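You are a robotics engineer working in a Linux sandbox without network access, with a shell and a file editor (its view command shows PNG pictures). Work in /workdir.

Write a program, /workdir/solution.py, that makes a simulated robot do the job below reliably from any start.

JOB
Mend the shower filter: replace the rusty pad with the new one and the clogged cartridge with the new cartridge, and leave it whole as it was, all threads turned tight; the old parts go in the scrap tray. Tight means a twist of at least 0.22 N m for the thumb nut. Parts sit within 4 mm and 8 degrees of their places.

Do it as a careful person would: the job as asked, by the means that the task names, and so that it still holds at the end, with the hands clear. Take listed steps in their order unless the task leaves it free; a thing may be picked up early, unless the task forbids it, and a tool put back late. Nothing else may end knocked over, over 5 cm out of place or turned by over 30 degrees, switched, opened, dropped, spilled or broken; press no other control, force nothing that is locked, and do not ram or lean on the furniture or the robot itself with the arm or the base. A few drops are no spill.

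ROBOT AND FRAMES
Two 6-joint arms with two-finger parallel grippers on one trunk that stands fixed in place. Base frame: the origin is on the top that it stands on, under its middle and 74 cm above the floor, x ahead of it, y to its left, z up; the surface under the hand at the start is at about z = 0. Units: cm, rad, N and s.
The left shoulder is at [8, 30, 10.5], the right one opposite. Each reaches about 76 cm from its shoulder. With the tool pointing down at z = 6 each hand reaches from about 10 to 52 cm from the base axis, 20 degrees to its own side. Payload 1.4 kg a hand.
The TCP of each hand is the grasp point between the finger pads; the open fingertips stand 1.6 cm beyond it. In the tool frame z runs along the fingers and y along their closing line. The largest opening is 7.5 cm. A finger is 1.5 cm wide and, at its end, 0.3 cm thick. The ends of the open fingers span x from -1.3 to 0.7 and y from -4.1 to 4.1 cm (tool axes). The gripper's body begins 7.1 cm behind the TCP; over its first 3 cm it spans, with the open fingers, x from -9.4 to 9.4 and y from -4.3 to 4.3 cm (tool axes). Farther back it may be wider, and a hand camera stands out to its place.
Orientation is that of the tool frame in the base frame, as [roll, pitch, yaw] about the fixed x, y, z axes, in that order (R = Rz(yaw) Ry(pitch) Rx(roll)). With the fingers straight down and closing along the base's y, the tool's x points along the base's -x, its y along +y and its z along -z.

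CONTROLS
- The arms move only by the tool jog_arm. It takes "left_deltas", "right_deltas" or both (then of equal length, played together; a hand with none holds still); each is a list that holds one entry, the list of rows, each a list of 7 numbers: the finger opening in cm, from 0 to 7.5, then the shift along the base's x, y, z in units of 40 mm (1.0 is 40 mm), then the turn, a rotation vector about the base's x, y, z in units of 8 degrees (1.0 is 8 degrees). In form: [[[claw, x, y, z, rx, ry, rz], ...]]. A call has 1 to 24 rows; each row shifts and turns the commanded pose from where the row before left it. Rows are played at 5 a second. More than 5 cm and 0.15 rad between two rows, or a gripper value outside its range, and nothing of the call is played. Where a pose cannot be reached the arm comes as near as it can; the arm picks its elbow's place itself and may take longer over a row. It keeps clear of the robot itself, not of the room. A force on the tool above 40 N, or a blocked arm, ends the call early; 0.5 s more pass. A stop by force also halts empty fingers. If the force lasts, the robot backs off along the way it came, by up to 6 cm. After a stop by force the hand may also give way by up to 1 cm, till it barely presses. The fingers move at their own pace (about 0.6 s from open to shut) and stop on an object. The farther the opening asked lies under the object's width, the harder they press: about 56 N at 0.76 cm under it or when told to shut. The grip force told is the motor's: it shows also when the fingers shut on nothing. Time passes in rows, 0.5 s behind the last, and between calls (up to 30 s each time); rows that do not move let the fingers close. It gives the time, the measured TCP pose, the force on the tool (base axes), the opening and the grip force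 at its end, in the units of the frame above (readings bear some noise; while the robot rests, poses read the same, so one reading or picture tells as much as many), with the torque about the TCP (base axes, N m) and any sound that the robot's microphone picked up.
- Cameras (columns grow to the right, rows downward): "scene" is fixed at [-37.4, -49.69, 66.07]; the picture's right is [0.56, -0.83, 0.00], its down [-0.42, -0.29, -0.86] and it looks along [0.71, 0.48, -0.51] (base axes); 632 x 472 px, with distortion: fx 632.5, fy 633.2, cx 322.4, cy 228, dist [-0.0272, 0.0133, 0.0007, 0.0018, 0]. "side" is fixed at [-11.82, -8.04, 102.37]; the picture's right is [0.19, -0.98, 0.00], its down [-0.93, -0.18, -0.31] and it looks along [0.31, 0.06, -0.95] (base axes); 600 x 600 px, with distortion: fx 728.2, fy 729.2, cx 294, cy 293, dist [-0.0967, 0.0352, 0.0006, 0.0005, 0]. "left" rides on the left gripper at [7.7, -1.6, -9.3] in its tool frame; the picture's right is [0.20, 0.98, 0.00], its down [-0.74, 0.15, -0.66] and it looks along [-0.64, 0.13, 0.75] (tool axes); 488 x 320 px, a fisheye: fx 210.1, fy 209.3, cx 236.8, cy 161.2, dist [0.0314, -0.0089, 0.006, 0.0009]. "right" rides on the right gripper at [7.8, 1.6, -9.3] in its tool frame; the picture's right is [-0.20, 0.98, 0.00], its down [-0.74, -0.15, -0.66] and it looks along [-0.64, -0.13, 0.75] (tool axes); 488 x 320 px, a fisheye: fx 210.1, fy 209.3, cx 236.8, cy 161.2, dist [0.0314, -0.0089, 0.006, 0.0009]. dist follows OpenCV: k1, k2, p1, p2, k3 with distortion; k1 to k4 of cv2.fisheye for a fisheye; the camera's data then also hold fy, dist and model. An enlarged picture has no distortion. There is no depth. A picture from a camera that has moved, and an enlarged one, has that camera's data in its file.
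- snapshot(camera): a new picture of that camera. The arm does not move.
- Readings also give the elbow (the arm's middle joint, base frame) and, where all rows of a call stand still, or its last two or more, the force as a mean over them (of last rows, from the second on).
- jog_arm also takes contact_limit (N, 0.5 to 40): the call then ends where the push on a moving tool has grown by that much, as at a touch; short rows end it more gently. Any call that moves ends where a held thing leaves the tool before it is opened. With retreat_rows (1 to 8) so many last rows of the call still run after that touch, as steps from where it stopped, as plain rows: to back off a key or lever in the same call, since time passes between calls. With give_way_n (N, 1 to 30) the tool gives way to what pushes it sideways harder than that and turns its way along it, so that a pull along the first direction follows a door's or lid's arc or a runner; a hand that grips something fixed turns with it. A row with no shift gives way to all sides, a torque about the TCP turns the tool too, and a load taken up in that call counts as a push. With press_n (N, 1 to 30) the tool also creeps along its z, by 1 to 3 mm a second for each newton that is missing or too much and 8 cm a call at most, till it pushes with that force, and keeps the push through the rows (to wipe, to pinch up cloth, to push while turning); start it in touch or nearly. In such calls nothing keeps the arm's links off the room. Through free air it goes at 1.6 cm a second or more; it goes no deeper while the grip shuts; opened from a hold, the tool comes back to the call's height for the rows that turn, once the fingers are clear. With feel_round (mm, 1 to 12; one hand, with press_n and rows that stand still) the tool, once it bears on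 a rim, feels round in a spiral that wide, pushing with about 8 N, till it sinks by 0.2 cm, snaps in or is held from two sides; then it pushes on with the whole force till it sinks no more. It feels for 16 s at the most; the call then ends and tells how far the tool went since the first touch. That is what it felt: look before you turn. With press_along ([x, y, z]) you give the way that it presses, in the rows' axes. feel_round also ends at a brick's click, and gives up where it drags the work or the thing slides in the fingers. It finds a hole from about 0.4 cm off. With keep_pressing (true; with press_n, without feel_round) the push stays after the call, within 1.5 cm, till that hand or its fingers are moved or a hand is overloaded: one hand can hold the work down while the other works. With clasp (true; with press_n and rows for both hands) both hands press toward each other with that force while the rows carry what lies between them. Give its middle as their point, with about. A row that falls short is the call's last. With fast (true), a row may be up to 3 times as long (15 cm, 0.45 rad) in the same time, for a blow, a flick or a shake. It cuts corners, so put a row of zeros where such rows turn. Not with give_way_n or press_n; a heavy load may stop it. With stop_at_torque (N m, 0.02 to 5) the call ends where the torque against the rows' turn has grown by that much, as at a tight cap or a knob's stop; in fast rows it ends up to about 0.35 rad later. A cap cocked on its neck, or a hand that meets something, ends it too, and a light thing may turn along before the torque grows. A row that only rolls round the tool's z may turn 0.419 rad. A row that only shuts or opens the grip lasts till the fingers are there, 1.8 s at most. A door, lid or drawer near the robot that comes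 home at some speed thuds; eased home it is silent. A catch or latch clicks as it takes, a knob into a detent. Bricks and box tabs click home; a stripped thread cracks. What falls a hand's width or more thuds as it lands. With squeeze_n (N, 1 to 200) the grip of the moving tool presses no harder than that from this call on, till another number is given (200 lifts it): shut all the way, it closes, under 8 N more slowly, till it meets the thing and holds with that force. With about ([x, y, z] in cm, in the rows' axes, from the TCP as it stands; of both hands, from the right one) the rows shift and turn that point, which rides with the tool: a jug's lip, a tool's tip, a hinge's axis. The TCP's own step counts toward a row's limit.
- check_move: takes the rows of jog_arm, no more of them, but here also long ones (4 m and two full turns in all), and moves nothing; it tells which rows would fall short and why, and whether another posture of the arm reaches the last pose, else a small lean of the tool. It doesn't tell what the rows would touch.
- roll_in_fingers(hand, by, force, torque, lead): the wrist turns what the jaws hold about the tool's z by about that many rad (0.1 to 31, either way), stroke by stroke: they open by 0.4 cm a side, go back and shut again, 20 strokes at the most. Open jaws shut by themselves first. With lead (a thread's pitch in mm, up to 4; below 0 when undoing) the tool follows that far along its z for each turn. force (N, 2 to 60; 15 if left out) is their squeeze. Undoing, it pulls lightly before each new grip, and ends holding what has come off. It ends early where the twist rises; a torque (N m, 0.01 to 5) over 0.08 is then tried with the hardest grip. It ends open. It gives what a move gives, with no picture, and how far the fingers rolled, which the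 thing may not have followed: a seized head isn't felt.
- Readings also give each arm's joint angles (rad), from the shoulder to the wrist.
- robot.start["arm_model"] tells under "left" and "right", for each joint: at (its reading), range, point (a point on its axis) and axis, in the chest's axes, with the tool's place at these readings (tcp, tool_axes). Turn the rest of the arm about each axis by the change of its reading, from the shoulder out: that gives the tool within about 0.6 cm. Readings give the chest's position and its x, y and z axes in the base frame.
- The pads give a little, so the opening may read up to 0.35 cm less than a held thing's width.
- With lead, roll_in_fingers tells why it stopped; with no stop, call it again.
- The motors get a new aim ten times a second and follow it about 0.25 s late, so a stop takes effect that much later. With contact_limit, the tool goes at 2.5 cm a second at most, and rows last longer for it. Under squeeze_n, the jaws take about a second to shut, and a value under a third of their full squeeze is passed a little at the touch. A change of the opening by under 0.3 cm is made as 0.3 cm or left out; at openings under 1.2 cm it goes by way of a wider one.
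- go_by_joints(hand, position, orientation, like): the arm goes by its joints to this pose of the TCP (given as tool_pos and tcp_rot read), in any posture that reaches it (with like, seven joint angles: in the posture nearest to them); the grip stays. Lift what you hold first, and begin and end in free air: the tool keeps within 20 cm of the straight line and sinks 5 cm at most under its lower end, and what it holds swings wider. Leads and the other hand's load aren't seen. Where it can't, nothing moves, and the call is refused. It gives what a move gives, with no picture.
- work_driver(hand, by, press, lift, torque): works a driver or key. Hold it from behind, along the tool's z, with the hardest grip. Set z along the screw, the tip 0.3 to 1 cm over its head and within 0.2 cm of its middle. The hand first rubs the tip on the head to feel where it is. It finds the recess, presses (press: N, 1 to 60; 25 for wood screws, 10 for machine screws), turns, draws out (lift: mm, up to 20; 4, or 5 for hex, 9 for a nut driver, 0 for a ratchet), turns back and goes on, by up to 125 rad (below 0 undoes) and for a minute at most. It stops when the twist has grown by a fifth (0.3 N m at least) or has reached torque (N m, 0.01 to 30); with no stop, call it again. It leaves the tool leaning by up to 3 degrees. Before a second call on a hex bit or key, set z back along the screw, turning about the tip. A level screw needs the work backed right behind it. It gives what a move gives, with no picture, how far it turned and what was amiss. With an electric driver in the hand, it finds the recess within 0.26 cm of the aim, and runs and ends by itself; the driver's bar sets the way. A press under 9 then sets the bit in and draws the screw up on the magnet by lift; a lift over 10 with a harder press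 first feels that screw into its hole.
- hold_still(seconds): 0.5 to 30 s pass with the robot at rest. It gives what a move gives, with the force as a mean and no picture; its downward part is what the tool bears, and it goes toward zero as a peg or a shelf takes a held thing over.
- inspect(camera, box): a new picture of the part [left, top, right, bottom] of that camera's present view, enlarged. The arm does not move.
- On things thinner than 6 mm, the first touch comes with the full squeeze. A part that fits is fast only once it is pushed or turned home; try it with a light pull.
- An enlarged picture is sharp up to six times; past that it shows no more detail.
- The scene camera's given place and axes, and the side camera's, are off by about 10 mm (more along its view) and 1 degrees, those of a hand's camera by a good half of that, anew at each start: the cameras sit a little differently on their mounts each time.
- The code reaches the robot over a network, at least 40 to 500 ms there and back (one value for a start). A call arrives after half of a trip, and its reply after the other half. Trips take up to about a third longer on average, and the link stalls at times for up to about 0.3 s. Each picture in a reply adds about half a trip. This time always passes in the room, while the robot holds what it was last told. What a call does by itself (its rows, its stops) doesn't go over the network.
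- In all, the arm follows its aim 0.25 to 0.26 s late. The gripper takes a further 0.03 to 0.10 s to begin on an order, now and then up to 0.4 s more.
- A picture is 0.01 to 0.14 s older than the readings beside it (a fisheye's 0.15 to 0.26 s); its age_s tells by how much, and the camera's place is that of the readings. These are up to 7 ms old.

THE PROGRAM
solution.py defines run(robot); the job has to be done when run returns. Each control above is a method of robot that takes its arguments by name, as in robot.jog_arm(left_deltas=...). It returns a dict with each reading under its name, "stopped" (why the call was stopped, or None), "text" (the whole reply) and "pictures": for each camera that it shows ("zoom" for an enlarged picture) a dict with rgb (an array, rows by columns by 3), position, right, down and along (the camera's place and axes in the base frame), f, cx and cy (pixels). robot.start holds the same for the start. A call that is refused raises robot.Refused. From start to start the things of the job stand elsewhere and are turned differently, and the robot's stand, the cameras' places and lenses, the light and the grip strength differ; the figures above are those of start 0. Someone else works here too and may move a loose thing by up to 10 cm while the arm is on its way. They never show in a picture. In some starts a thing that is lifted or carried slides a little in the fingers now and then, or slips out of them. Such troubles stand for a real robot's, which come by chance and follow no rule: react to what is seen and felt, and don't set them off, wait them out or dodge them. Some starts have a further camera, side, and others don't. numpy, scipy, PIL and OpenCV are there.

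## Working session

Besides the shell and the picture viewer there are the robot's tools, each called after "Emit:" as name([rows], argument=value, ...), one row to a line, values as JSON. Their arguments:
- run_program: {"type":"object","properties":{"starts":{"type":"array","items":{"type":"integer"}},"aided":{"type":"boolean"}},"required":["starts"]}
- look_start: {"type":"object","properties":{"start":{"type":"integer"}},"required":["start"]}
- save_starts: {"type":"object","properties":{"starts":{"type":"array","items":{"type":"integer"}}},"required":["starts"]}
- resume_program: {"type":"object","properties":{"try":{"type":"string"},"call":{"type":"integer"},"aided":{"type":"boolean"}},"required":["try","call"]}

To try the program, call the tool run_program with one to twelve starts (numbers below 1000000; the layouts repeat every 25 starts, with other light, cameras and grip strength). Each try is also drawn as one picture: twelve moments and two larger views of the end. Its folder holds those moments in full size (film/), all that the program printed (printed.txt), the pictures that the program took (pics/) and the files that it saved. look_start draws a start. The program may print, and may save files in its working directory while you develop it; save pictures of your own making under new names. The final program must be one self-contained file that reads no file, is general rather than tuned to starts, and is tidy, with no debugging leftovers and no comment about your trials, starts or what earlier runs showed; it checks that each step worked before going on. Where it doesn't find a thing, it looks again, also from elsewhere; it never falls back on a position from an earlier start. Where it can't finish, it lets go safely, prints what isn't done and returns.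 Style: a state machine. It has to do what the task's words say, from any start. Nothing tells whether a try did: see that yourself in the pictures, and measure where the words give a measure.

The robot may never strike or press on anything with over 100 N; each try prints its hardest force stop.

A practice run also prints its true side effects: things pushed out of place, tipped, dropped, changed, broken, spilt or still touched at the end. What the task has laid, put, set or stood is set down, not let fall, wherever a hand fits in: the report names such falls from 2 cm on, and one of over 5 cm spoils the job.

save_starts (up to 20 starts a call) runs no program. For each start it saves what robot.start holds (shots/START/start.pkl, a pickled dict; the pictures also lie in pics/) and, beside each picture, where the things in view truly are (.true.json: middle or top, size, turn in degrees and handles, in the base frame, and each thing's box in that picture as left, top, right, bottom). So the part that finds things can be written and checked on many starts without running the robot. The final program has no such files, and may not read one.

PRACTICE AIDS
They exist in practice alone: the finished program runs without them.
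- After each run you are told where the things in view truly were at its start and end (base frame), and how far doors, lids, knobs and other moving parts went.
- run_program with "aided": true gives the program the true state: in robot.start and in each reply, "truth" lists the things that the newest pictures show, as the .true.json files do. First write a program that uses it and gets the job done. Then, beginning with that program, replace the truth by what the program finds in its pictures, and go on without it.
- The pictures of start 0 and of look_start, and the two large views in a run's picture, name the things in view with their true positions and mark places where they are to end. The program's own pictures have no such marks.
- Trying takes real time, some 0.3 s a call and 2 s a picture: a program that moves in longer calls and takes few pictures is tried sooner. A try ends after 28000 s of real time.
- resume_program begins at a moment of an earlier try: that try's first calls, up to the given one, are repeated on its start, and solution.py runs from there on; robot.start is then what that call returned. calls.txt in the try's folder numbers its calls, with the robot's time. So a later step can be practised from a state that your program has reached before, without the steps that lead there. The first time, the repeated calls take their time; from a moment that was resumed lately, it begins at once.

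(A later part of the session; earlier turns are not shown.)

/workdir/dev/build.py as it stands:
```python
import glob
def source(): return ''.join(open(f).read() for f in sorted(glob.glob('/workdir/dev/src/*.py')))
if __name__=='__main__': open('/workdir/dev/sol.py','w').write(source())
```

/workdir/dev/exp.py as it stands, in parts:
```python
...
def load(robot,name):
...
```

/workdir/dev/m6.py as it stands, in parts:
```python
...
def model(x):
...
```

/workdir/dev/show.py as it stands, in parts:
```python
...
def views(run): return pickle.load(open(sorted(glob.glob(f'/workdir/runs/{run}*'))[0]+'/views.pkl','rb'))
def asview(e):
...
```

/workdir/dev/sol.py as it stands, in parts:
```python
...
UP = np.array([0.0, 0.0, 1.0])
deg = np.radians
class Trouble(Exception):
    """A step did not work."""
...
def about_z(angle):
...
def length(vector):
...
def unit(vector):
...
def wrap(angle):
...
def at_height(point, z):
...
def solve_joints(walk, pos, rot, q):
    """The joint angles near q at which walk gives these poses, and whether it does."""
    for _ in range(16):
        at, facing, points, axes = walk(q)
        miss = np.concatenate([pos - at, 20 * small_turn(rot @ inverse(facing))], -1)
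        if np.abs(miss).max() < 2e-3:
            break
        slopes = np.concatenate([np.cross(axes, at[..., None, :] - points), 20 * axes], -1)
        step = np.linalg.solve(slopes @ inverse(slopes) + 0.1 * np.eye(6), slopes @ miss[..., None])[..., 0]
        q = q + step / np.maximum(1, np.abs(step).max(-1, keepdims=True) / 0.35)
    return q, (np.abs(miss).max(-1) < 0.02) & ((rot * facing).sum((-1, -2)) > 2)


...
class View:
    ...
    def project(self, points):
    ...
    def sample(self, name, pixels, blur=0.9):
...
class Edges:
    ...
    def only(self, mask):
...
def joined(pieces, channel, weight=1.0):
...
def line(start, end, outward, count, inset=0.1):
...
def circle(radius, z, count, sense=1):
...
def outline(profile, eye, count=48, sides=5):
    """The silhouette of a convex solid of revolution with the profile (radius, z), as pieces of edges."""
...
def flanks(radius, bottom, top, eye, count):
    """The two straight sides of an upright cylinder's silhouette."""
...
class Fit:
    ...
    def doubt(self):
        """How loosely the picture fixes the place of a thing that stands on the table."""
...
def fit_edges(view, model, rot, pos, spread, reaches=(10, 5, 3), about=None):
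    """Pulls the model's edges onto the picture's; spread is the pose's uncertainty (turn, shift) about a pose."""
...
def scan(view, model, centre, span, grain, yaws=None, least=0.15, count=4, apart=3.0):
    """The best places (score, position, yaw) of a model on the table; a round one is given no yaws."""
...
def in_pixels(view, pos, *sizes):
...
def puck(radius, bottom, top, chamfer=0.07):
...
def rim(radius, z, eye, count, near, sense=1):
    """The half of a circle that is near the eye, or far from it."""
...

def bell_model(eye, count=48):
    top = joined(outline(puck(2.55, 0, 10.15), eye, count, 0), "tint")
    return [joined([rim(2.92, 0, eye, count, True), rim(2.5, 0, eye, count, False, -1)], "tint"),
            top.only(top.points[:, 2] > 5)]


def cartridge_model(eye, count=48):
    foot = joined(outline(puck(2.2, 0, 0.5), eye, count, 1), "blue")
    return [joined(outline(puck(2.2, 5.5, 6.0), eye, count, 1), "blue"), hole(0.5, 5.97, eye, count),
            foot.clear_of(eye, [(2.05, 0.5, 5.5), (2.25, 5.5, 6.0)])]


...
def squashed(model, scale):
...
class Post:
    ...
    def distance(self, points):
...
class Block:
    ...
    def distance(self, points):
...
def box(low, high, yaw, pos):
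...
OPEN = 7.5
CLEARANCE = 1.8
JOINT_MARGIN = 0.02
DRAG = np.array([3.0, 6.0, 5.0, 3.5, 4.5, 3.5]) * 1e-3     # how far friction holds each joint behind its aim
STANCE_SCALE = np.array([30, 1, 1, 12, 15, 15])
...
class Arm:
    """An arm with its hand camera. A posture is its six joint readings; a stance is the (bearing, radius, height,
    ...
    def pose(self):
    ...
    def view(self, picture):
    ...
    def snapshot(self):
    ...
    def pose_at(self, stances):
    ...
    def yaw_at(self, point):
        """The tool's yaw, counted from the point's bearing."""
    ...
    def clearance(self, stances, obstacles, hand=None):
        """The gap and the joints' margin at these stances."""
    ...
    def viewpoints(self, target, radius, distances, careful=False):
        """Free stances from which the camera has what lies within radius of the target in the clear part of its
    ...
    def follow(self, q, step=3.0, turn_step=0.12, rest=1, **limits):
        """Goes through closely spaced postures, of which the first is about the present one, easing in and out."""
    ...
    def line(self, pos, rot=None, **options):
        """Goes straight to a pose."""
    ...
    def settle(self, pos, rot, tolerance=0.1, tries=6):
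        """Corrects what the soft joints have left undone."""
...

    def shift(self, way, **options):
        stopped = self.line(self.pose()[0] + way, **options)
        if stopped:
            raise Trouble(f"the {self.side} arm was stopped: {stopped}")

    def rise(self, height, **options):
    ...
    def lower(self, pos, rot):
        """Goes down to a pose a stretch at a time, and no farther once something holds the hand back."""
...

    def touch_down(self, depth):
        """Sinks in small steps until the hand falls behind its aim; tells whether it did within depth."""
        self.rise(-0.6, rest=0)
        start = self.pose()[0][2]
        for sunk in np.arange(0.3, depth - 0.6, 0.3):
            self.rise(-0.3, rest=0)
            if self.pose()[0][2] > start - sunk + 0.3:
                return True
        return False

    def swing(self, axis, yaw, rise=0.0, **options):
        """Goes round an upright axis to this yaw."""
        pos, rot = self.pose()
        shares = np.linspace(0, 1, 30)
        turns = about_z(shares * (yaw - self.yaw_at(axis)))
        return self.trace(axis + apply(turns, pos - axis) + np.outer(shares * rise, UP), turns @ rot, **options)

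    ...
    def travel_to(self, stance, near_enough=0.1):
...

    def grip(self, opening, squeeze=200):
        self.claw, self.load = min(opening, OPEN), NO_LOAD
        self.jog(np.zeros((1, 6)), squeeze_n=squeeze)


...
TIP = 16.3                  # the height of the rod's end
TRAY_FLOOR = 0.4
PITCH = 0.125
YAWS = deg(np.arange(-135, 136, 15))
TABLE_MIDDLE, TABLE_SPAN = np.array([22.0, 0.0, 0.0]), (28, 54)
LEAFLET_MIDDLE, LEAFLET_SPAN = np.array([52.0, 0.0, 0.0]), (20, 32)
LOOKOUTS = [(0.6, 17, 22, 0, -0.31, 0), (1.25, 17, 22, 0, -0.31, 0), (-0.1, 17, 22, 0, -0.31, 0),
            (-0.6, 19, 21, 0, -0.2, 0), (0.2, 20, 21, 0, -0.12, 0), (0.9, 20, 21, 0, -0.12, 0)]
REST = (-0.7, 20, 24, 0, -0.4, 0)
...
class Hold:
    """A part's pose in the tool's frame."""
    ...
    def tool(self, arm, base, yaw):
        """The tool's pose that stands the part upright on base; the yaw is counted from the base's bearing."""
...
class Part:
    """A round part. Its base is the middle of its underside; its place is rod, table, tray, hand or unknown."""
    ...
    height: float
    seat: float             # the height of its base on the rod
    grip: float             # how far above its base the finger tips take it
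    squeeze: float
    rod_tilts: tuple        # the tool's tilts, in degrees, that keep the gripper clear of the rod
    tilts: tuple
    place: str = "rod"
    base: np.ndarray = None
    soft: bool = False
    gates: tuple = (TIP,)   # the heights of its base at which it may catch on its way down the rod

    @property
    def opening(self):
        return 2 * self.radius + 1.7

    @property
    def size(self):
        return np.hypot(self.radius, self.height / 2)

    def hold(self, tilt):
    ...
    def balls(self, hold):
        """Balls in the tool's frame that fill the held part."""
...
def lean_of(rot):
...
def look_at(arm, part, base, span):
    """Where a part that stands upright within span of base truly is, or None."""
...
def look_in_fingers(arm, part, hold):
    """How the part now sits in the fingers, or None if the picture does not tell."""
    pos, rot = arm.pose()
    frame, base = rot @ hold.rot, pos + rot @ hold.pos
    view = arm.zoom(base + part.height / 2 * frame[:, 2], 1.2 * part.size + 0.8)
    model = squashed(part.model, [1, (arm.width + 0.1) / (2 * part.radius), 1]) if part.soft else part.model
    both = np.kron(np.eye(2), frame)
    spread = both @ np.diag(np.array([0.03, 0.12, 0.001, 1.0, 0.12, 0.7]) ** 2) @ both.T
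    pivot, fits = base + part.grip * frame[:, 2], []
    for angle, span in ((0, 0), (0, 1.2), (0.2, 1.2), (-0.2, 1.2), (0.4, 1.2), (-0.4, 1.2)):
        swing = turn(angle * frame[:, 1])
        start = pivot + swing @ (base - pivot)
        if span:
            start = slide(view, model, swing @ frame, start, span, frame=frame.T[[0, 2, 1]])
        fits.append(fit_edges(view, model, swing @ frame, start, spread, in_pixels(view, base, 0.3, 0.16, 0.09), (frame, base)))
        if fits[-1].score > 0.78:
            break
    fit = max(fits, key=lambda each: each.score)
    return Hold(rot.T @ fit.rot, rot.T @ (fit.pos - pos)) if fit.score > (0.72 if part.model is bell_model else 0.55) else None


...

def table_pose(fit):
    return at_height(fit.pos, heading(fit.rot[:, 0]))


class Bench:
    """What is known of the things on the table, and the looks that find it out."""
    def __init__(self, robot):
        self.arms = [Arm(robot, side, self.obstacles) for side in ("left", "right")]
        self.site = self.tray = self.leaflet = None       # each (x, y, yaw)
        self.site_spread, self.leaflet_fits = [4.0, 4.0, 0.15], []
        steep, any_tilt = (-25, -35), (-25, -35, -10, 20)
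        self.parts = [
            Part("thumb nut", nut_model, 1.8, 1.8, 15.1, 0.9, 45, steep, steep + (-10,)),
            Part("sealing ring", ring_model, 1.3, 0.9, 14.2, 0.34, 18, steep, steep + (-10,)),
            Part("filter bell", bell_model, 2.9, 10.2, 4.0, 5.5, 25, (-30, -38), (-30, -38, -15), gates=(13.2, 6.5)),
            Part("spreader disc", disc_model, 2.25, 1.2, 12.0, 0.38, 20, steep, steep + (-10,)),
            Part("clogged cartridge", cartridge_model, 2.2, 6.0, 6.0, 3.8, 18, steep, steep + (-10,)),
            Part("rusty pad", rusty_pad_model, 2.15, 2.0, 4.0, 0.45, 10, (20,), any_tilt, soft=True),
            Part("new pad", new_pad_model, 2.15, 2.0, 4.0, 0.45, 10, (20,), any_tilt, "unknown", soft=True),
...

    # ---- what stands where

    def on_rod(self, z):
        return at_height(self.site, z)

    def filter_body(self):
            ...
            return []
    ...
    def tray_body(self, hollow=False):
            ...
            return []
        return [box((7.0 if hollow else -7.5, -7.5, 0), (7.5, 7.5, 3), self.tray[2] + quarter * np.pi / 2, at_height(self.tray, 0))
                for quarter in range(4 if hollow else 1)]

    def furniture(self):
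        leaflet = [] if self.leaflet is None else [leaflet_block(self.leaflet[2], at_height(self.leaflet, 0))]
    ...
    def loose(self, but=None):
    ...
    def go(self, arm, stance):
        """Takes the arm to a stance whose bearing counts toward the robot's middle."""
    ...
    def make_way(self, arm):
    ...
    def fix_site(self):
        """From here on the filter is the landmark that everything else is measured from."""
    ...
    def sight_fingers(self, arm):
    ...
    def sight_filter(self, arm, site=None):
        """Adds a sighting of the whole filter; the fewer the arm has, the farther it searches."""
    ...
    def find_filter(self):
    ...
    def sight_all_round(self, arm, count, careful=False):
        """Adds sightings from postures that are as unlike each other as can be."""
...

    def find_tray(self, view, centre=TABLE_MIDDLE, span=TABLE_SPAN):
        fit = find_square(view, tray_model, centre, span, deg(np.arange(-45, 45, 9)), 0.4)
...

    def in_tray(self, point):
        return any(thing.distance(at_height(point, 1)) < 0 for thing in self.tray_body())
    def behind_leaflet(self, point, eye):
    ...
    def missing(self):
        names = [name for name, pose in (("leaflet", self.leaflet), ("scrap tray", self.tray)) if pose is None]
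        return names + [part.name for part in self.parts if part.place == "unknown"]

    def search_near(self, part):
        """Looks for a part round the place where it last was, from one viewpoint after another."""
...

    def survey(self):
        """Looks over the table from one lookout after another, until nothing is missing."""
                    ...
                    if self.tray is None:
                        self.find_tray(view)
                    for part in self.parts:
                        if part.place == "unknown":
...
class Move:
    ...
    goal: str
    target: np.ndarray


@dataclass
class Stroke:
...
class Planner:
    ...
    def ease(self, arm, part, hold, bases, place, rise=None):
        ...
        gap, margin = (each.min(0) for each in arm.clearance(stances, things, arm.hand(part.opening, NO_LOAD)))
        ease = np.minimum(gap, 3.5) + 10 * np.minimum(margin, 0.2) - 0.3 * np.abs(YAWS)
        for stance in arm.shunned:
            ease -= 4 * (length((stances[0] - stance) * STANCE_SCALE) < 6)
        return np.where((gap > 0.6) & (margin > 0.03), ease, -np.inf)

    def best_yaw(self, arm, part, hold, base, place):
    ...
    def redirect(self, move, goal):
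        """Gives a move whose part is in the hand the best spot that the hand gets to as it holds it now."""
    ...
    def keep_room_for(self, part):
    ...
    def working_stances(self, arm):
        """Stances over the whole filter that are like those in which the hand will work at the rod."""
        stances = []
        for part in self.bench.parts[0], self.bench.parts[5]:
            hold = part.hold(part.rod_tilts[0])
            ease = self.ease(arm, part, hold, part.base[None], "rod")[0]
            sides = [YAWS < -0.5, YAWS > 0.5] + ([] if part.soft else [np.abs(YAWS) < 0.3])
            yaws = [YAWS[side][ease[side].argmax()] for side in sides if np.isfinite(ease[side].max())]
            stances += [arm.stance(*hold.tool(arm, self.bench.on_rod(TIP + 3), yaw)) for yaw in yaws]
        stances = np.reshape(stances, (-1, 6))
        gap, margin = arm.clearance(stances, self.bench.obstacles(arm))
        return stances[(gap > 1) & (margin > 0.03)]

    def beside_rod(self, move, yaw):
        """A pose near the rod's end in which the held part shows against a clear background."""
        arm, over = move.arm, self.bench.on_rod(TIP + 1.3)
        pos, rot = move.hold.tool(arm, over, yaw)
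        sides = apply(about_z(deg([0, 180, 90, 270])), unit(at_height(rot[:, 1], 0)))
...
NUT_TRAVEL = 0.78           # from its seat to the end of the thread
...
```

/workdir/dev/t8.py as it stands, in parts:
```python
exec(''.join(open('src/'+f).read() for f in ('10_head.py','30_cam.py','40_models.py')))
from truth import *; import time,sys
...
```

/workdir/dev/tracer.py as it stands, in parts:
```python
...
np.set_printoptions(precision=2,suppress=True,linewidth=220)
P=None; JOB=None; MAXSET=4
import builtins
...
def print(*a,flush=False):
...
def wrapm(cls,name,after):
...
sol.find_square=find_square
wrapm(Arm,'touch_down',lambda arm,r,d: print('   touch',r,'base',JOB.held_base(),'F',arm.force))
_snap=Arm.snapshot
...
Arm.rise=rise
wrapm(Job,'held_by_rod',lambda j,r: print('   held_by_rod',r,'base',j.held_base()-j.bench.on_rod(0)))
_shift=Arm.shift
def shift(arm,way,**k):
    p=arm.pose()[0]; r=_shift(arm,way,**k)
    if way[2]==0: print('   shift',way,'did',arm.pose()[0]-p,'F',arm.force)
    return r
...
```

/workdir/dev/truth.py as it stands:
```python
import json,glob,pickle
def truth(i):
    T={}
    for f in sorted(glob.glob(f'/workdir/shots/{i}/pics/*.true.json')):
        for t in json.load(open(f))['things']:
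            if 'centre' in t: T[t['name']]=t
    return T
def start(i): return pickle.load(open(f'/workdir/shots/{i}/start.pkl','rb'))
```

```bash
cd /workdir/dev; python3 - <<'E'
def sub(path,old,new,count=1):
    s=open(path).read(); assert s.count(old)>=1,(path,old[:50]); open(path,'w').write(s.replace(old,new) if count==0 else s.replace(old,new,count))
def between(path,a,b,new):
    s=open(path).read(); i=s.index(a); j=s.index(b,i) if b else len(s); open(path,'w').write(s[:i]+new+s[j:])
K,M,A,B,P,J=('src/'+n+'.py' for n in('20_kin','40_models','60_arm','65_bench','70_plan','80_job'))
sub(K,"if np.abs(miss).max() < 2e-3:","if np.abs(miss).max(initial=0) < 2e-3:")
between(M,"def bell_model","def cartridge_model",'''def bell_top(eye, count):
    top = joined(outline(puck(2.55, 0, 10.15), eye, count, 0), "tint")
    return top.only(top.points[:, 2] > 5)


def bell_model(eye, count=48):
    return [joined([rim(2.92, 0, eye, count, True), *flanks(2.88, 1, 9, eye, count // 4)], "dark"),
            joined([rim(2.55, 0, eye, count, True)], "tint"), bell_top(eye, count)]


def held_bell_model(eye, count=48):
    """The fingers hide the bell's sides, but off the table the far half of its rim shows through it."""
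    return [joined([rim(2.92, 0, eye, count, True), rim(2.5, 0, eye, count, False, -1)], "tint"), bell_top(eye, count)]


''')
between(A,"    def touch_down","    def swing",'''    def touch_down(self, depth):
        """Sinks in small steps until the hand falls behind its aim, then takes its weight off again; tells whether
        it touched within depth."""
        self.rise(-0.5, rest=0)
        start = self.pose()[0][2]
        for sunk in np.arange(0.3, depth - 0.5, 0.3):
            self.rise(-0.3, rest=0)
            behind = self.pose()[0][2] - (start - sunk)
            if behind > 0.3:
                self.rise(behind, rest=0)
                return True
        return False

''')
sub(A,"def grip(self, opening, squeeze=200):","def grip(self, opening, squeeze=HARDEST):")
sub(A,"CLEARANCE = 1.8\n","HARDEST = 200\nCLEARANCE = 1.8\n")

# ---- bench
sub(B,"YAWS = deg(np.arange(-135, 136, 15))","YAWS = deg(np.r_[-135, -127.5, -120:121:15, 127.5, 135])")
sub(B,"PITCH = 0.125\n","PITCH = 0.125\nNUT_TRAVEL = 0.78           # from its seat to the end of the thread\n")
sub(B,'''    soft: bool = False
''','''    soft: bool = False
    rusty: bool = None      # tells an old part from the new one of the same shape
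    held_model: object = None
''')
sub(B,'''    model = squashed(part.model, [1, (arm.width + 0.1) / (2 * part.radius), 1]) if part.soft else part.model
''','''    model = squashed(part.held_model or part.model, [1, (arm.width + 0.1) / (2 * part.radius) if part.soft else 1, 1])
''')
between(B,"        fits.append(fit_edges(view, model, swing @ frame","def table_pose",'''        reaches = in_pixels(view, base, 0.3, 0.16, 0.09)
        fits.append(fit_edges(view, model, swing @ frame, start, spread, reaches, (frame, base)))
        if fits[-1].score > 0.78:
            break
    fit = max(fits, key=lambda each: each.score)
    return Hold(rot.T @ fit.rot, rot.T @ (fit.pos - pos)) if fit.score > (0.72 if part.held_model else 0.55) else None


def looks_rusty(view, part, base):
    """Whether the side of the part that faces the camera is brown."""
    wall = base + rim(part.radius - 0.15, 0.6 * part.height, view.eye - base, 24, True)[0][2:-2]
    red, _, blue = np.median(view.sample("any", view.project(wall)), 0)
    return red > 1.5 * blue


def find_square(view, model, centre, span, yaws, least, doubt=0.5):
    """The best fit of the tray or the leaflet to a picture, or None."""
    spread = [0.003, 0.003, 0.1, 1.5, 1.5, 0.1]
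    fits = [fit_edges(view, model, about_z(yaw), pos, spread, in_pixels(view, pos, 2, 1, 0.6))
            for _, pos, yaw in scan(view, model, centre, span, 1.2, yaws, least)]
    fits = [fit for fit in fits if fit.score > 0.78 and fit.score * fit.count > 15 and fit.doubt() < doubt]
    return max(fits, key=lambda fit: fit.score * fit.count, default=None)


''')
between(B,"        steep, any_tilt =","    # ---- what stands where",'''        steep, back = (-25, -35), (20, 26)
        rigid, pad = (steep, steep + (-10,)), (back, steep + (-10,) + back)
        self.parts = [
            Part("thumb nut", nut_model, 1.8, 1.8, 15.1, 0.9, 45, *rigid),
            Part("sealing ring", ring_model, 1.3, 0.9, 14.2, 0.34, 18, *rigid),
            Part("filter bell", bell_model, 2.9, 10.2, 4.0, 5.5, 25, (-30, -38), (-30, -38, -15),
                 held_model=held_bell_model, gates=(13.2, 6.5)),
            Part("spreader disc", disc_model, 2.25, 1.2, 12.0, 0.38, 20, *rigid),
            Part("clogged cartridge", cartridge_model, 2.2, 6.0, 6.0, 3.8, 18, *rigid, rusty=True),
            Part("rusty pad", rusty_pad_model, 2.15, 2.0, 4.0, 0.45, 5, *pad, soft=True, rusty=True),
            Part("new pad", new_pad_model, 2.15, 2.0, 4.0, 0.45, 5, *pad, "unknown", soft=True, rusty=False),
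            Part("new cartridge", cartridge_model, 2.2, 6.0, 6.0, 3.8, 18, *rigid, "unknown", rusty=False)]

''')
between(B,"        return [box((7.0 if hollow","    def furniture",'''        low, middle = (7.0 if hollow else -7.5, -7.5, 0), at_height(self.tray, 0)
        return [box(low, (7.5, 7.5, 3), self.tray[2] + side * np.pi / 2, middle) for side in range(4 if hollow else 1)]

''')
between(B,"    def find_tray","    def in_tray",'''    def find_tray(self, view, centre=TABLE_MIDDLE, span=TABLE_SPAN, doubt=0.5):
        fit = find_square(view, tray_model, at_height(centre, 0), span, deg(np.arange(-45, 45, 9)), 0.3, doubt)
        if fit is not None:
            self.tray = table_pose(fit)
        return fit is not None

    def search_tray(self):
        centre = at_height(self.tray, 0)
        if not self.look_round(centre, 12, lambda arm: self.find_tray(arm.snapshot(), centre, 13)):
            self.tray = None
            raise Trouble("the scrap tray is not where it was")

    def tray_shift(self, arm):
        """Sees the tray anew and tells how far it lies from where it was; what it holds has gone with it."""
        before, contents = self.tray, [part for part in self.parts if part.place == "tray"]
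        if not self.find_tray(arm.snapshot(), before, 13):
            self.search_tray()
        shift, swing = at_height(self.tray - before, 0), about_z(wrap(4 * (self.tray[2] - before[2])) / 4)
        for part in contents if length(shift) > 1.5 else ():
            part.base = at_height(self.tray, 0) + swing @ (part.base - at_height(before, 0))
        return shift

    def find_part(self, arm, view, part, centre=TABLE_MIDDLE, span=TABLE_SPAN):
        others = [*self.furniture(), *self.filter_body(), *self.loose(part)]
        for _, base, _ in scan(view, lambda eye: part.model(eye, 18), at_height(centre, 0), span, 0.45, least=0.42):
            if min(thing.distance(base + UP) for thing in others) < 0 or self.behind_leaflet(base + UP, view.eye):
                continue
            base = look_at(arm, part, base, 1.2)
            if base is not None and part.rusty in (None, looks_rusty(view, part, base)):
                part.base, part.place = base, "tray" if self.in_tray(base) else "table"
                return True
        return False

    def find_on_rod(self, arm, part):
        """Looks whether the part sits in its place; the nut may be anywhere on its thread."""
        travel = NUT_TRAVEL if part.model is nut_model else 0.0
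        seen = look_at(arm, part, self.on_rod(part.seat + travel / 2), 0.5)
        if seen is None or length(seen - self.on_rod(seen[2])) > 0.7 or seen[2] > part.seat + travel + 0.45:
            return False
        part.base, part.place = self.on_rod(np.clip(seen[2], part.seat, part.seat + travel)), "rod"
        return True

''')
between(B,"    def search_near","    def survey",'''    def look_round(self, centre, radius, finds):
        """Looks at a place from one viewpoint after another, until finds(arm) is true; tells whether it is."""
        for arm in sorted(self.arms, key=lambda each: length(each.pose()[0] - centre)):
            self.make_way(arm)
            stances, eyes = arm.viewpoints(centre, radius, (20, 42)), []
            for _ in range(3 if len(stances) else 0):
                places = arm.pose_at(stances)[0]
                novelty = np.min([length(places - eye) for eye in eyes], 0) if eyes else 0
                best = np.argmax(novelty - 0.3 * length((stances - arm.stance(*arm.pose())) * STANCE_SCALE))
                eyes.append(places[best])
                arm.travel_to(stances[best])
                if finds(arm):
                    return True
        return False

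    def search_near(self, part):
        """Looks for a part round the place where it last was, and first on the rod if that was there."""
        last = part.base
        if length(last - self.on_rod(last[2])) < 3.5:
            middle = self.on_rod(part.seat + part.height / 2)
            if self.look_round(middle, part.size + 2, lambda arm: self.find_on_rod(arm, part)):
                return
        self.look_round(at_height(last, 0), 9, lambda arm: self.find_part(arm, arm.snapshot(), part, last, 16))

''')
sub(B,"self.find_tray(view)\n","self.find_tray(view, doubt=2.0)\n")

# ---- planner
sub(P,"        ease = np.minimum(gap, 3.5) + 10 * np.minimum(margin, 0.2) - 0.3 * np.abs(YAWS)\n",
"        ease = np.minimum(gap, 3.5) + np.interp(margin, [0, 0.04, 0.2], [-3, 0.4, 2]) - 0.3 * np.abs(YAWS)\n")
sub(P,"(gap > 0.6) & (margin > 0.03), ease","(gap > 0.6) & (margin > 0), ease")
between(P,"        for part in self.bench.parts[0], self.bench.parts[5]:","    def beside_rod",'''        for part in self.bench.parts[0], self.bench.parts[5]:
            hold = part.hold(part.rod_tilts[-1 if part.soft else 0])
            ease = self.ease(arm, part, hold, part.base[None], "rod")[0]
            sides = [YAWS < -0.5, YAWS > 0.5] + ([] if part.soft else [np.abs(YAWS) < 0.3])
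            yaws = [YAWS[side][ease[side].argmax()] for side in sides if np.isfinite(ease[side].max())]
            stances += [arm.stance(*hold.tool(arm, self.bench.on_rod(TIP + 3), yaw)) for yaw in yaws]
        obstacles = self.bench.obstacles(arm)
        return [stance for stance in stances if np.greater(arm.clearance(stance, obstacles), (1, 0.01)).all()]

''')
sub(P,'''    target: np.ndarray

''','''    target: np.ndarray
    yaw: float = 0.0

''')
E
cat > src/80_job.py <<'E'
# ---------------------------------------------------------------- the job

TIGHT = 0.45                # N m beyond the joints' friction, with a good margin over what is asked
TIGHT_ENOUGH = 0.33         # where the fingers slip on the nut before that
MOST_SETBACKS, MOST_STEPS = 15, 400
AIMS = np.vstack([np.zeros(3), np.zeros(3), circle(0.2, 0, 5)[0], circle(0.38, 0, 8)[0]])


class Job:
    """The state machine. Each state is a method that does one step, checks it and returns the next state."""

    def __init__(self, robot):
        self.robot, self.bench = robot, Bench(robot)
        self.planner = Planner(self.bench)
        self.nut, ring, self.bell, disc, old_cartridge, old_pad, new_pad, new_cartridge = self.bench.parts
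        self.scrap = [old_cartridge, old_pad]
        self.wanted = [new_pad, new_cartridge, disc, self.bell, ring, self.nut]
        self.stage, self.move, self.tight, self.setbacks, self.steps = self.calibrate, None, False, 0, 0

    def attempt(self, state):
        try:
            return state()
        except (Trouble, self.robot.Refused, ValueError) as trouble:
            print(f"{state.__name__}: {trouble}")
            self.setbacks += 1
            return self.recover

    def step(self, state):
        self.steps += 1
        return self.give_up() if self.setbacks > MOST_SETBACKS or self.steps > MOST_STEPS else self.attempt(state)

    # ---- getting to know the bench

    def calibrate(self):
        bench = self.bench
        for arm in bench.arms:
            for stance in (REST, *LOOKOUTS[:3]):
                bench.go(arm, stance)
                if bench.sight_fingers(arm):
                    break
            else:
                raise Trouble(f"the {arm.side} camera does not make out its fingers")
        bench.find_filter()
        for arm in bench.arms:
            bench.make_way(arm)
            bench.sight_all_round(arm, 3, careful=True)
        bench.fix_site()
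        self.stage = self.survey
        return self.survey

    def survey(self):
        self.bench.survey()
        self.stage = self.refine
        return self.refine

    def refine(self):
        """Calibrates the arms in the postures in which they will work at the rod."""
        bench = self.bench
        bench.survey()
        for arm in bench.arms:
            bench.make_way(arm)
            bench.sight_all_round(arm, 4)
            for stance in self.planner.working_stances(arm):
                arm.travel_to(stance)
                bench.sight_filter(arm)
        bench.search_tray()
        self.planner.keep_room_for(self.bell)
        self.stage = self.choose
        return self.choose

    # ---- what comes next

    def next_step(self):
        """The part that is to be moved next and its goal, as they follow from where the parts are."""
        stack = [part for part in self.bench.parts if part.place == "rod"]
        stack.sort(key=lambda part: part.seat + part.height)
        for part in self.scrap:
            if part.place not in ("rod", "tray"):
                return part, "tray"
        if stack != self.wanted[:len(stack)]:
            return stack[-1], "tray" if stack[-1] in self.scrap else "table"
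        if len(stack) < len(self.wanted):
            return self.wanted[len(stack)], "rod"
        return (None, None) if self.tight else (self.nut, "table")

    def choose(self):
        self.move = None
        if self.bench.missing():
            return self.find
        part, goal = self.next_step()
        if part is None:
            return self.finish
        self.move = self.planner.move(part, goal)
        if self.move is None:
            part.place = "rod" if part.place == "rod" else "unknown"
            raise Trouble(f"neither hand gets the {part.name} to the {goal}")
        return self.take

    def find(self):
        for part in self.bench.parts:
            if part.place == "unknown" and part.base is not None:
                self.bench.search_near(part)
        self.bench.survey()
        return self.choose

    # ---- taking a part

    def take(self):
        part, arm, hold = self.move.part, self.move.arm, self.move.hold
        yaw, hover = self.planner.best_yaw(arm, part, hold, part.base, part.place), part.hover(part.place)
        self.bench.make_way(arm)
        arm.grip(part.opening)
        arm.travel(*hold.tool(arm, part.base + hover * UP, yaw))
        if part.place == "rod":
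            arm.settle(*hold.tool(arm, part.base + hover * UP, yaw), 0.25, 2)
            arm.lower(*hold.tool(arm, part.base + 0.25 * UP, yaw))
            if part is self.nut:
                return self.unscrew
        for rise, span in ((hover, 2.5), (0.25, 0.7)) if part.place != "rod" else ():
            arm.lower(*hold.tool(arm, part.base + rise * UP, yaw))
            seen = look_at(arm, part, part.base, span)
            if seen is None or length(seen - part.base) > span + 0.2:
                self.withdraw()
                part.base, part.place = (part.base, "unknown") if seen is None else (seen, part.place)
                return self.choose
            part.base = seen
            arm.line(*hold.tool(arm, seen + rise * UP, yaw), rest=0)
        self.close(part.base, yaw, part.squeeze)
        return self.lift

    def close(self, base, yaw, squeeze):
        """Shuts the fingers on the part that stands on base."""
        part, arm, hold = self.move.part, self.move.arm, self.move.hold
        arm.settle(*hold.tool(arm, base, yaw), 0.14, 3)
        arm.grip(0, squeeze)
        if not -(1.3 if part.soft else 0.45) < arm.width - 2 * part.radius < 0.3:
            part.place = "unknown"
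            raise Trouble(f"the fingers shut to {arm.width:.1f} cm, which is not on the {part.name}")

    def bear(self, hold):
        self.move.hold, arm = hold, self.move.arm
        arm.load, arm.load_width = self.move.part.balls(hold), arm.width

    def lift(self):
        part, arm, hold = self.move.part, self.move.arm, self.move.hold
        pos, rot = arm.pose()
        if part is not self.nut or part.place != "rod":
            hold = Hold(hold.rot, rot.T @ (part.base - pos) * [1, 0, 1])
        self.bear(hold)
        clear = part.base[2] + (3 if part.place == "table" else part.hover(part.place))
        part.place = "hand"
        for _ in range(8):
            if self.held_base()[2] > clear - 0.3:
                return self.thread if self.move.goal == "rod" else self.set_down
            height = arm.pose()[0][2] + min(4.0, clear + 0.2 - self.held_base()[2])
            arm.reach_for(at_height(pos, height), rot, step=1.5)
        raise Trouble(f"the {part.name} does not come free")

    def held_base(self):
        pos, rot = self.move.arm.pose()
        return pos + rot @ self.move.hold.pos

    def tool_for(self, base):
        """The tool's pose at which the held part stands upright on base."""
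        return self.move.hold.tool(self.move.arm, base, self.move.yaw)

    def measure(self):
        """Sees how the part sits in the fingers; tells whether the picture showed it."""
        hold = look_in_fingers(self.move.arm, self.move.part, self.move.hold)
        if hold is not None:
            self.bear(hold)
        return hold is not None

    def withdraw(self):
        """Takes the hand, full or empty, straight up till it is clear of the place where it worked."""
        part, base = self.move.part, self.held_base()
        at_rod = length(base - self.bench.on_rod(base[2])) < 2
        clear = part.seat + part.hover("rod") if at_rod else part.hover("tray" if self.bench.in_tray(base) else "table")
        if base[2] < clear:
            self.move.arm.rise(clear + 0.4 - base[2], step=2.0)

    # ---- setting it down

    def set_down(self):
        move, part, arm = self.move, self.move.part, self.move.arm
        move.yaw = self.planner.best_yaw(arm, part, move.hold, move.target, move.goal)
        arm.travel(*self.tool_for(move.target + part.hover(move.goal) * UP))
        self.measure()
        if move.goal == "tray":
            posture, shift = arm.q, self.bench.tray_shift(arm)
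            if length(shift) > 1.0 or length(arm.q - posture) > 0.1:
                self.planner.redirect(move, "tray")
                return self.set_down
            move.target = move.target + shift
        arm.lower(*self.tool_for(move.target + 1.4 * UP))
        arm.settle(*self.tool_for(move.target + 1.4 * UP), 0.2, 2)
        if not arm.touch_down(3.0):
            raise Trouble(f"the {part.name} finds nothing to stand on")
        self.release(move.goal)
        seen = look_at(arm, part, part.base, 1.0)
        part.base, part.place = (part.base, "unknown") if seen is None else (seen, part.place)
        return self.choose

    def release(self, place):
        part, arm = self.move.part, self.move.arm
        part.base, part.place = self.held_base(), place
        arm.grip(part.opening)
        self.withdraw()

    def lay_aside(self):
        """Sends the held part to the table, where it will be taken anew."""
        self.withdraw()
        self.measure()
        self.planner.redirect(self.move, "table")
        return self.set_down

    # ---- putting it on the rod

    def thread(self):
        move, part, arm = self.move, self.move.part, self.move.arm
        move.yaw = self.planner.best_yaw(arm, part, move.hold, self.bench.on_rod(part.seat), "rod")
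        arm.travel(*self.planner.beside_rod(move))
        if not self.measure():
            raise Trouble(f"the {part.name} does not show in the fingers")
        self.check_hold()
        arm.reach_for(*self.tool_for(self.bench.on_rod(TIP + 1.2)))
        for gate in part.gates:
            self.pass_gate(gate)
        return self.screw if part is self.nut else self.seat

    def check_hold(self):
        part, grasp, hold = self.move.part, self.move.grasp, self.move.hold
        slid = grasp.rot.T @ (hold.pos + part.grip * (hold.rot - grasp.rot)[:, 2] - grasp.pos)
        if lean_of(grasp.rot.T @ hold.rot) > deg(12) or abs(slid[0]) > 1.0 or slid[2] > part.grip + 0.8:
            raise Trouble(f"the {part.name} has slid too far in the fingers")

    def pass_gate(self, gate):
        """Gets the part's base past a height at which it may catch, aiming ever farther round the rod's axis."""
        part, arm = self.move.part, self.move.arm
        for aim in AIMS:
            for rise in (0.9, 0.65, 0.4):
                arm.reach_for(*self.tool_for(self.bench.on_rod(gate + rise) + aim), step=1.5, rest=2)
            for _ in range(3):
                miss = at_height(self.bench.on_rod(0) + aim - self.held_base(), 0)
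                if length(miss) > 0.07:
                    arm.shift(miss, rest=2)
            arm.rise(gate - 1.0 - self.held_base()[2], step=0.4, rest=2)
            if part is not self.bell:
                self.measure()
            if self.on_thread() if part is self.nut else self.held_base()[2] < gate - 0.5:
                return
            arm.rise(1.8)
            if part is not self.bell:
                self.measure()
                self.check_hold()
        raise Trouble(f"the {part.name} does not go on the rod")

    def on_thread(self):
        """Tries the nut from side to side; on the rod's end it does not follow."""
        arm, places = self.move.arm, []
        if self.held_base()[2] > TIP + 0.05:
            return False
        arm.rise(0.3, rest=0)
        side = unit(at_height(arm.pose()[1][:, 1], 0))
        for way in (0.7, -1.4, 0.7):
            arm.shift(way * side, rest=2)
            places.append(self.held_base() @ side)
        return np.ptp(places) < 0.7

    def seat(self):
        part, arm = self.move.part, self.move.arm
        if self.held_base()[2] > part.seat + 1.2:
            arm.lower(*self.tool_for(self.bench.on_rod(part.seat + 1.0)))
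        arm.touch_down(self.held_base()[2] - part.seat + 0.6)
        if self.held_base()[2] > part.seat + 0.7:
            raise Trouble(f"the {part.name} does not reach its seat")
        self.release("rod")
        if not self.bench.find_on_rod(arm, part):
            part.place = "unknown"
        return self.choose

    # ---- the nut

    def grip_nut(self, yaw, squeeze):
        arm = self.move.arm
        arm.grip(2 * self.nut.radius + 1.2)
        arm.swing(self.nut.base, yaw, rest=0)
        self.close(self.nut.base, yaw, squeeze)

    def turn_nut(self, yaw, **options):
        """Turns the nut till the hand is at this yaw, and reckons how high it then stands on its thread."""
        arm, nut = self.move.arm, self.nut
        before = arm.yaw_at(nut.base)
        stopped = arm.swing(nut.base, yaw, rest=2, **options)
        height = nut.base[2] + PITCH * (arm.yaw_at(nut.base) - before) / deg(360)
        nut.base = self.bench.on_rod(np.clip(height, nut.seat, nut.seat + NUT_TRAVEL))
        return stopped

    def unscrew(self):
        """Turns the nut back stroke by stroke, pulling lightly in the later ones, until it comes along."""
        arm, nut = self.move.arm, self.nut
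        stroke, self.tight = self.planner.stroke(arm, nut, self.move.hold), False
        for count in range(int(deg(9 * 360) / stroke.span)):
            self.grip_nut(stroke.low, HARDEST if count < 2 else nut.squeeze)
            before, pull = arm.pose()[0][2], 0.6 * (nut.base[2] > nut.seat + NUT_TRAVEL / 2)
            self.turn_nut(stroke.high, rise=pull)
            if pull and arm.pose()[0][2] - before > 0.35:
                arm.swing(nut.base, stroke.entry, rise=0.8)
                return self.lift
            if pull:
                arm.rise(-0.55, rest=0)
        raise Trouble("the thumb nut does not come off")

    def screw(self):
        """Runs the nut down stroke by stroke, and tightens it wherever the twist rises."""
        arm, nut = self.move.arm, self.nut
        stroke = self.planner.stroke(arm, nut, self.move.hold)
        nut.base = self.bench.on_rod(nut.seat + NUT_TRAVEL)
        self.turn_nut(stroke.low, rise=-0.2)
        nut.place, self.move.hold = "rod", self.move.grasp
        idle, enough = [arm.torque[2]], TIGHT
        for count in range(int(deg(10 * 360) / stroke.span)):
            self.grip_nut(stroke.high, nut.squeeze)
            if count < 3:
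                arm.rise(-0.15, rest=0)
            if not self.turn_nut(stroke.low, stop_at_torque=0.2) and arm.torque[2] < np.median(idle) + 0.2:
                idle.append(arm.torque[2])
                continue
            twist = self.tighten(stroke, np.median(idle))
            if twist > enough:
                return self.leave_nut
            enough = TIGHT_ENOUGH if twist > 0.2 else enough
        raise Trouble("the thumb nut does not get tight")

    def tighten(self, stroke, idle):
        """Turns on in small steps with the hardest grip; returns the highest twist that lasted through two."""
        arm, axis, twists = self.move.arm, self.nut.base, [0.0, 0.0]
        self.grip_nut(stroke.high, HARDEST)
        while arm.yaw_at(axis) > stroke.low and len(twists) < 25 and min(twists[-2:]) < TIGHT:
            self.turn_nut(arm.yaw_at(axis) - deg(3))
            twists.append(arm.torque[2] - idle)
            if len(twists) > 7 and max(twists) < 0.12:
                break
        self.turn_nut(arm.yaw_at(axis) + deg(3))
        return np.minimum(twists[1:], twists[:-1]).max()

    def leave_nut(self):
        """Lets go, and makes sure that the nut got tight on its seat and not on the way there."""
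        arm, nut = self.move.arm, self.nut
        reckoned = nut.base[2]
        arm.grip(nut.opening)
        arm.swing(nut.base, self.planner.stroke(arm, nut, self.move.hold).entry)
        self.withdraw()
        if not self.bench.find_on_rod(arm, nut):
            self.bench.search_near(nut)
        if max(reckoned, nut.base[2]) > nut.seat + 0.45:
            raise Trouble("the thumb nut is tight before it is down")
        self.tight = True
        return self.choose

    # ---- setbacks, and the end

    def recover(self):
        """Frees the hand, and goes on from what is then known."""
        if self.move is not None:
            part, arm = self.move.part, self.move.arm
            if len(arm.load):
                return self.lay_aside
            if part.place == "hand":
                part.base, part.place = self.held_base(), "unknown"
            arm.grip(part.opening)
            self.withdraw()
            self.move = None
        return self.stage

    def finish(self):
        for arm in self.bench.arms:
            self.bench.go(arm, REST)
        print("The filter is mended.")
        return None

    def give_up(self):
        """Puts down what is held, clears the hands as far as that works, and tells what is left to do."""
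        state = self.recover
        for _ in range(6):
            if state != self.stage:
                state = self.attempt(state)
        for arm in self.bench.arms:
            self.attempt(lambda: self.bench.go(arm, REST))
        left = [f"the {part.name} is not in the scrap tray" for part in self.scrap if part.place != "tray"]
        left += [f"the {part.name} is not on the rod" for part in self.wanted if part.place != "rod"]
        print("Not done: " + "; ".join(left + ["the thumb nut is not tightened"] * (not self.tight)) + ".")
        return None


def run(robot):
    job = Job(robot)
    state = job.calibrate
    while state is not None:
        state = job.step(state)
E
python3 - <<'E'
def sub(path,old,new,count=1):
    s=open(path).read(); assert s.count(old)>=1,(path,old[:50]); open(path,'w').write(s.replace(old,new,count))
A,P='/workdir/dev/src/60_arm.py','/workdir/dev/src/70_plan.py'
sub(A,'''    def shift(self, way, **options):
        stopped = self.line(self.pose()[0] + way, **options)
        if stopped:
            raise Trouble(f"the {self.side} arm was stopped: {stopped}")
''','''    def reach_for(self, pos, rot=None, **options):
        """Goes straight to a pose, where nothing should stop it."""
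        stopped = self.line(pos, rot, **options)
        if stopped:
            raise Trouble(f"the {self.side} arm was stopped: {stopped}")

    def shift(self, way, **options):
        self.reach_for(self.pose()[0] + way, **options)
''')
sub(P,"def beside_rod(self, move, yaw):","def beside_rod(self, move):")
sub(P,"move.hold.tool(arm, over, yaw)","move.hold.tool(arm, over, move.yaw)")
E
python3 build.py; cat > f1.py <<'E'
import sys,time
from sol import *
from truth import *
np.set_printoptions(precision=1,suppress=True,linewidth=200)
class R:
    def __init__(s,i): s.start=start(i)
def setup(i,rng=None):
    T=truth(i); b=Bench(R(i)); c=lambda n: np.array(T[n]['centre'])*[1,1,0]
    b.site=c('filter bell'); b.tray=at_height(c('scrap tray'),deg(T['scrap tray']['yaw'])); b.leaflet=at_height(c('leaflet'),deg(T['leaflet']['yaw']+90))
    for p in b.parts[6:]: p.base,p.place=c(p.name),'table'
    b.fix_site()
    if rng is not None:
        for a in b.arms: a.calibration.values=rng.normal(0,1,33)*a.calibration.SPREAD*np.repeat([.5,.5,.6,.6,1.1,1,1,.7,.7,.7,.7],3)
    return b
def simulate(i,seed,verbose=False):
    b=setup(i,np.random.default_rng(seed*100+i)); P=Planner(b); nut,ring,bell,disc,oc,op,npad,nc=b.parts; out=[]; bad=[]
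    P.keep_room_for(bell); n=0
    for a in b.arms: P.working_stances(a)
    for part,goal in [(nut,'table'),(ring,'table'),(bell,'table'),(disc,'table'),(oc,'tray'),(op,'tray'),(npad,'rod'),(nc,'rod'),(disc,'rod'),(bell,'rod'),(ring,'rod'),(nut,'rod')]:
        for k in range(4):
            m=P.move(part,goal); n+=1
            if m is None or k==3: bad.append('!!!'+part.name+'>'+goal); part.place=goal; part.base=np.array([90,90,0.]); break
            e0=P.ease(m.arm,part,m.hold,part.base[None],part.place)[0]; e1=P.ease(m.arm,part,m.hold,m.target[None],m.goal)[0]
            tilt=round(np.degrees(m.arm.stance(*m.hold.tool(m.arm,part.base,0.))[4]))
            s='%s%s:%s%d(%.0f/%.1f,%.0f/%.1f)'%(part.name.split()[0][0],part.name.split()[1][:3],m.arm.side[0],tilt,np.degrees(YAWS[e0.argmax()]),e0.max(),np.degrees(YAWS[e1.argmax()]),e1.max())+('>%.0f,%.0f'%tuple(m.target[:2]) if m.goal=='table' else '')
            if part is nut: k_=P.stroke(m.arm,nut,m.hold); s+=str(round(np.degrees(k_.span)))
            if min(e0.max(),e1.max())<1 or part is nut and k_.span<1: bad.append(s)
            out.append(s); part.base,part.place=m.target,m.goal
            if m.goal==goal: break
    if bad or verbose: print(i,seed,b.site[:2],n,' '.join(out if verbose else bad),flush=True)
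if __name__=='__main__':
  for seed in eval(sys.argv[2]):
    for i in eval(sys.argv[1]): simulate(i,seed,len(sys.argv)>3)
E
time (python3 f1.py "range(25)" "[0]" & python3 f1.py "range(25)" "[1]"; wait)
```

```text
17 0 [18.5 10. ] 14 rpad:l26(-135/-1.4,-105/2.1)>8,10 npad:l26(105/1.6,-135/-1.4)
real	2m15.406s
user	4m23.790s
sys	0m1.977s
```

```bash
cd /workdir/dev; python3 - <<'E'
def sub(path,old,new,count=1):
    s=open(path).read(); assert s.count(old)>=1,(path,old[:50]); open(path,'w').write(s.replace(old,new,count))
J='src/80_job.py'
sub(J,'''        move.yaw = self.planner.best_yaw(arm, part, move.hold, move.target, move.goal)
        arm.travel(*self.tool_for(move.target + part.hover(move.goal) * UP))
        self.measure()
        if move.goal == "tray":
            posture, shift = arm.q, self.bench.tray_shift(arm)
            if length(shift) > 1.0 or length(arm.q - posture) > 0.1:
                self.planner.redirect(move, "tray")
                return self.set_down
            move.target = move.target + shift
''','''        move.yaw = self.planner.best_yaw(arm, part, move.hold, move.target, move.goal)
        self.hover_over_target()
        if move.goal == "tray":
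            shift = self.bench.tray_shift(arm)
            if length(shift) > 1.2:
                self.planner.redirect(move, "tray")
                return self.set_down
            move.target = move.target + shift
            self.hover_over_target()
        self.measure()
''')
sub(J,'''    def release(self, place):''','''    def hover_over_target(self):
        move = self.move
        self.bench.make_way(move.arm)
        move.arm.travel(*self.tool_for(move.target + move.part.hover(move.goal) * UP))

    def release(self, place):''')
T='tracer.py'
sub(T,"wrapm(Job,'held_by_rod',lambda j,r: print('   held_by_rod',r,'base',j.held_base()-j.bench.on_rod(0)))",
"""wrapm(Job,'on_thread',lambda j,r: print('   on_thread',r,'base',j.held_base()-j.bench.on_rod(0)))
wrapm(Job,'tighten',lambda j,r,*a: print('   tighten %.2f'%r,'idle %.2f'%a[1],'w',j.move.arm.width,'nut z %.2f'%j.nut.base[2]))
wrapm(Bench,'tray_shift',lambda b,r,*a: print('   tray_shift',r))
_lr=sol.looks_rusty
def looks_rusty(view,part,base):
    r=_lr(view,part,base); print('   rusty',part.name,r); return r
sol.looks_rusty=looks_rusty
_lower=Arm.lower
def lower(arm,pos,rot):
    r=_lower(arm,pos,rot)
    if len(arm.load): print('   lowered, off',arm.pose()[0]-pos,'F',arm.force,'w',arm.width)
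    return r
Arm.lower=lower""")
sub(T,"wrapm(Arm,'touch_down',lambda arm,r,d: print('   touch',r,'base',JOB.held_base(),'F',arm.force))","wrapm(Arm,'touch_down',lambda arm,r,d: print('   touch',r,'base',JOB.held_base(),'F',arm.force,'w',arm.width))")
sub(T,"MAXSET=4","MAXSET=5")
sub(T,"    if way[2]==0: print","    if way[2]==0 and length(way)>.5: print")
E
python3 build.py; cat > c1.py <<'E'
from show import *
def ratio(view,part,base):
    wall = base + rim(part.radius - 0.15, 0.6 * part.height, view.eye - base, 24, True)[0][2:-2]
    red, _, blue = np.median(view.sample("any", view.project(wall)), 0); return red/blue
D={}
for d in sorted(glob.glob('../runs/02[5-9]*')):
    try: V=pickle.load(open(d+'/views.pkl','rb'))
    except Exception: continue
    snap=None
    for i,e in enumerate(V):
        if e['tag']=='snap': snap=(i,e)
        n=e.get('name','')
        if e['tag'][:2]=='at' and ('pad' in n or 'cartridge' in n):
            part=Part(n,None,2.15,2.0 if 'pad' in n else 6.0,0,0,0,(),())
            D.setdefault(n,[]).append(round(float(ratio(asview(e),part,e['pos'])),2))
            if snap and i-snap[0]<4 and np.allclose(snap[1]['eye'],e['eye'],atol=.05): D.setdefault(n+' snap',[]).append(round(float(ratio(asview(snap[1]),part,e['pos'])),2))
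        if e['tag']=='snap' and d[8:11]=='029' and i+1<len(V) and V[i+1]['tag'][:2]=='in' and V[i+1]['name'] in('rusty pad','clogged cartridge'):
            t=np.array(e['truth']['scrap tray']['centre'])*[1,1,0]; v=asview(e)
            if length((e['pose'][0]-t)[:2])<8:
                f=find_square(v,tray_model,t,13,deg(np.arange(-45,45,9)),.3); print(d[8:],i,V[i+1]['name'],None if f is None else (f.score,f.count,f.pos-t,f.doubt()))
for k,v in D.items(): print(k,min(v),max(v),len(v))
E
python3 c1.py
```

```text
029_start0 59 clogged cartridge None
029_start0 67 rusty pad (np.float64(0.8888888888888888), 27, array([-1.08,  0.13,  0.09]), np.float64(0.09418601086748966))
029_start10 75 clogged cartridge None
029_start10 83 rusty pad (np.float64(0.8888888888888888), 27, array([-1.13, -0.39, -0.12]), np.float64(0.10726884177374943))
029_start2 44 clogged cartridge None
029_start3 50 clogged cartridge (np.float64(0.8636363636363636), 22, array([-2.42,  0.43,  0.08]), np.float64(0.2209063880627985))
029_start3 58 rusty pad (np.float64(1.0), 26, array([-2.53,  0.27,  0.1 ]), np.float64(0.09902146918540564))
clogged cartridge 2.58 3.0 5
rusty pad 2.3 2.68 16
new pad 1.04 1.22 21
new pad snap 1.04 1.19 7
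new cartridge 0.41 1.15 17
new cartridge snap 0.75 1.13 2
```

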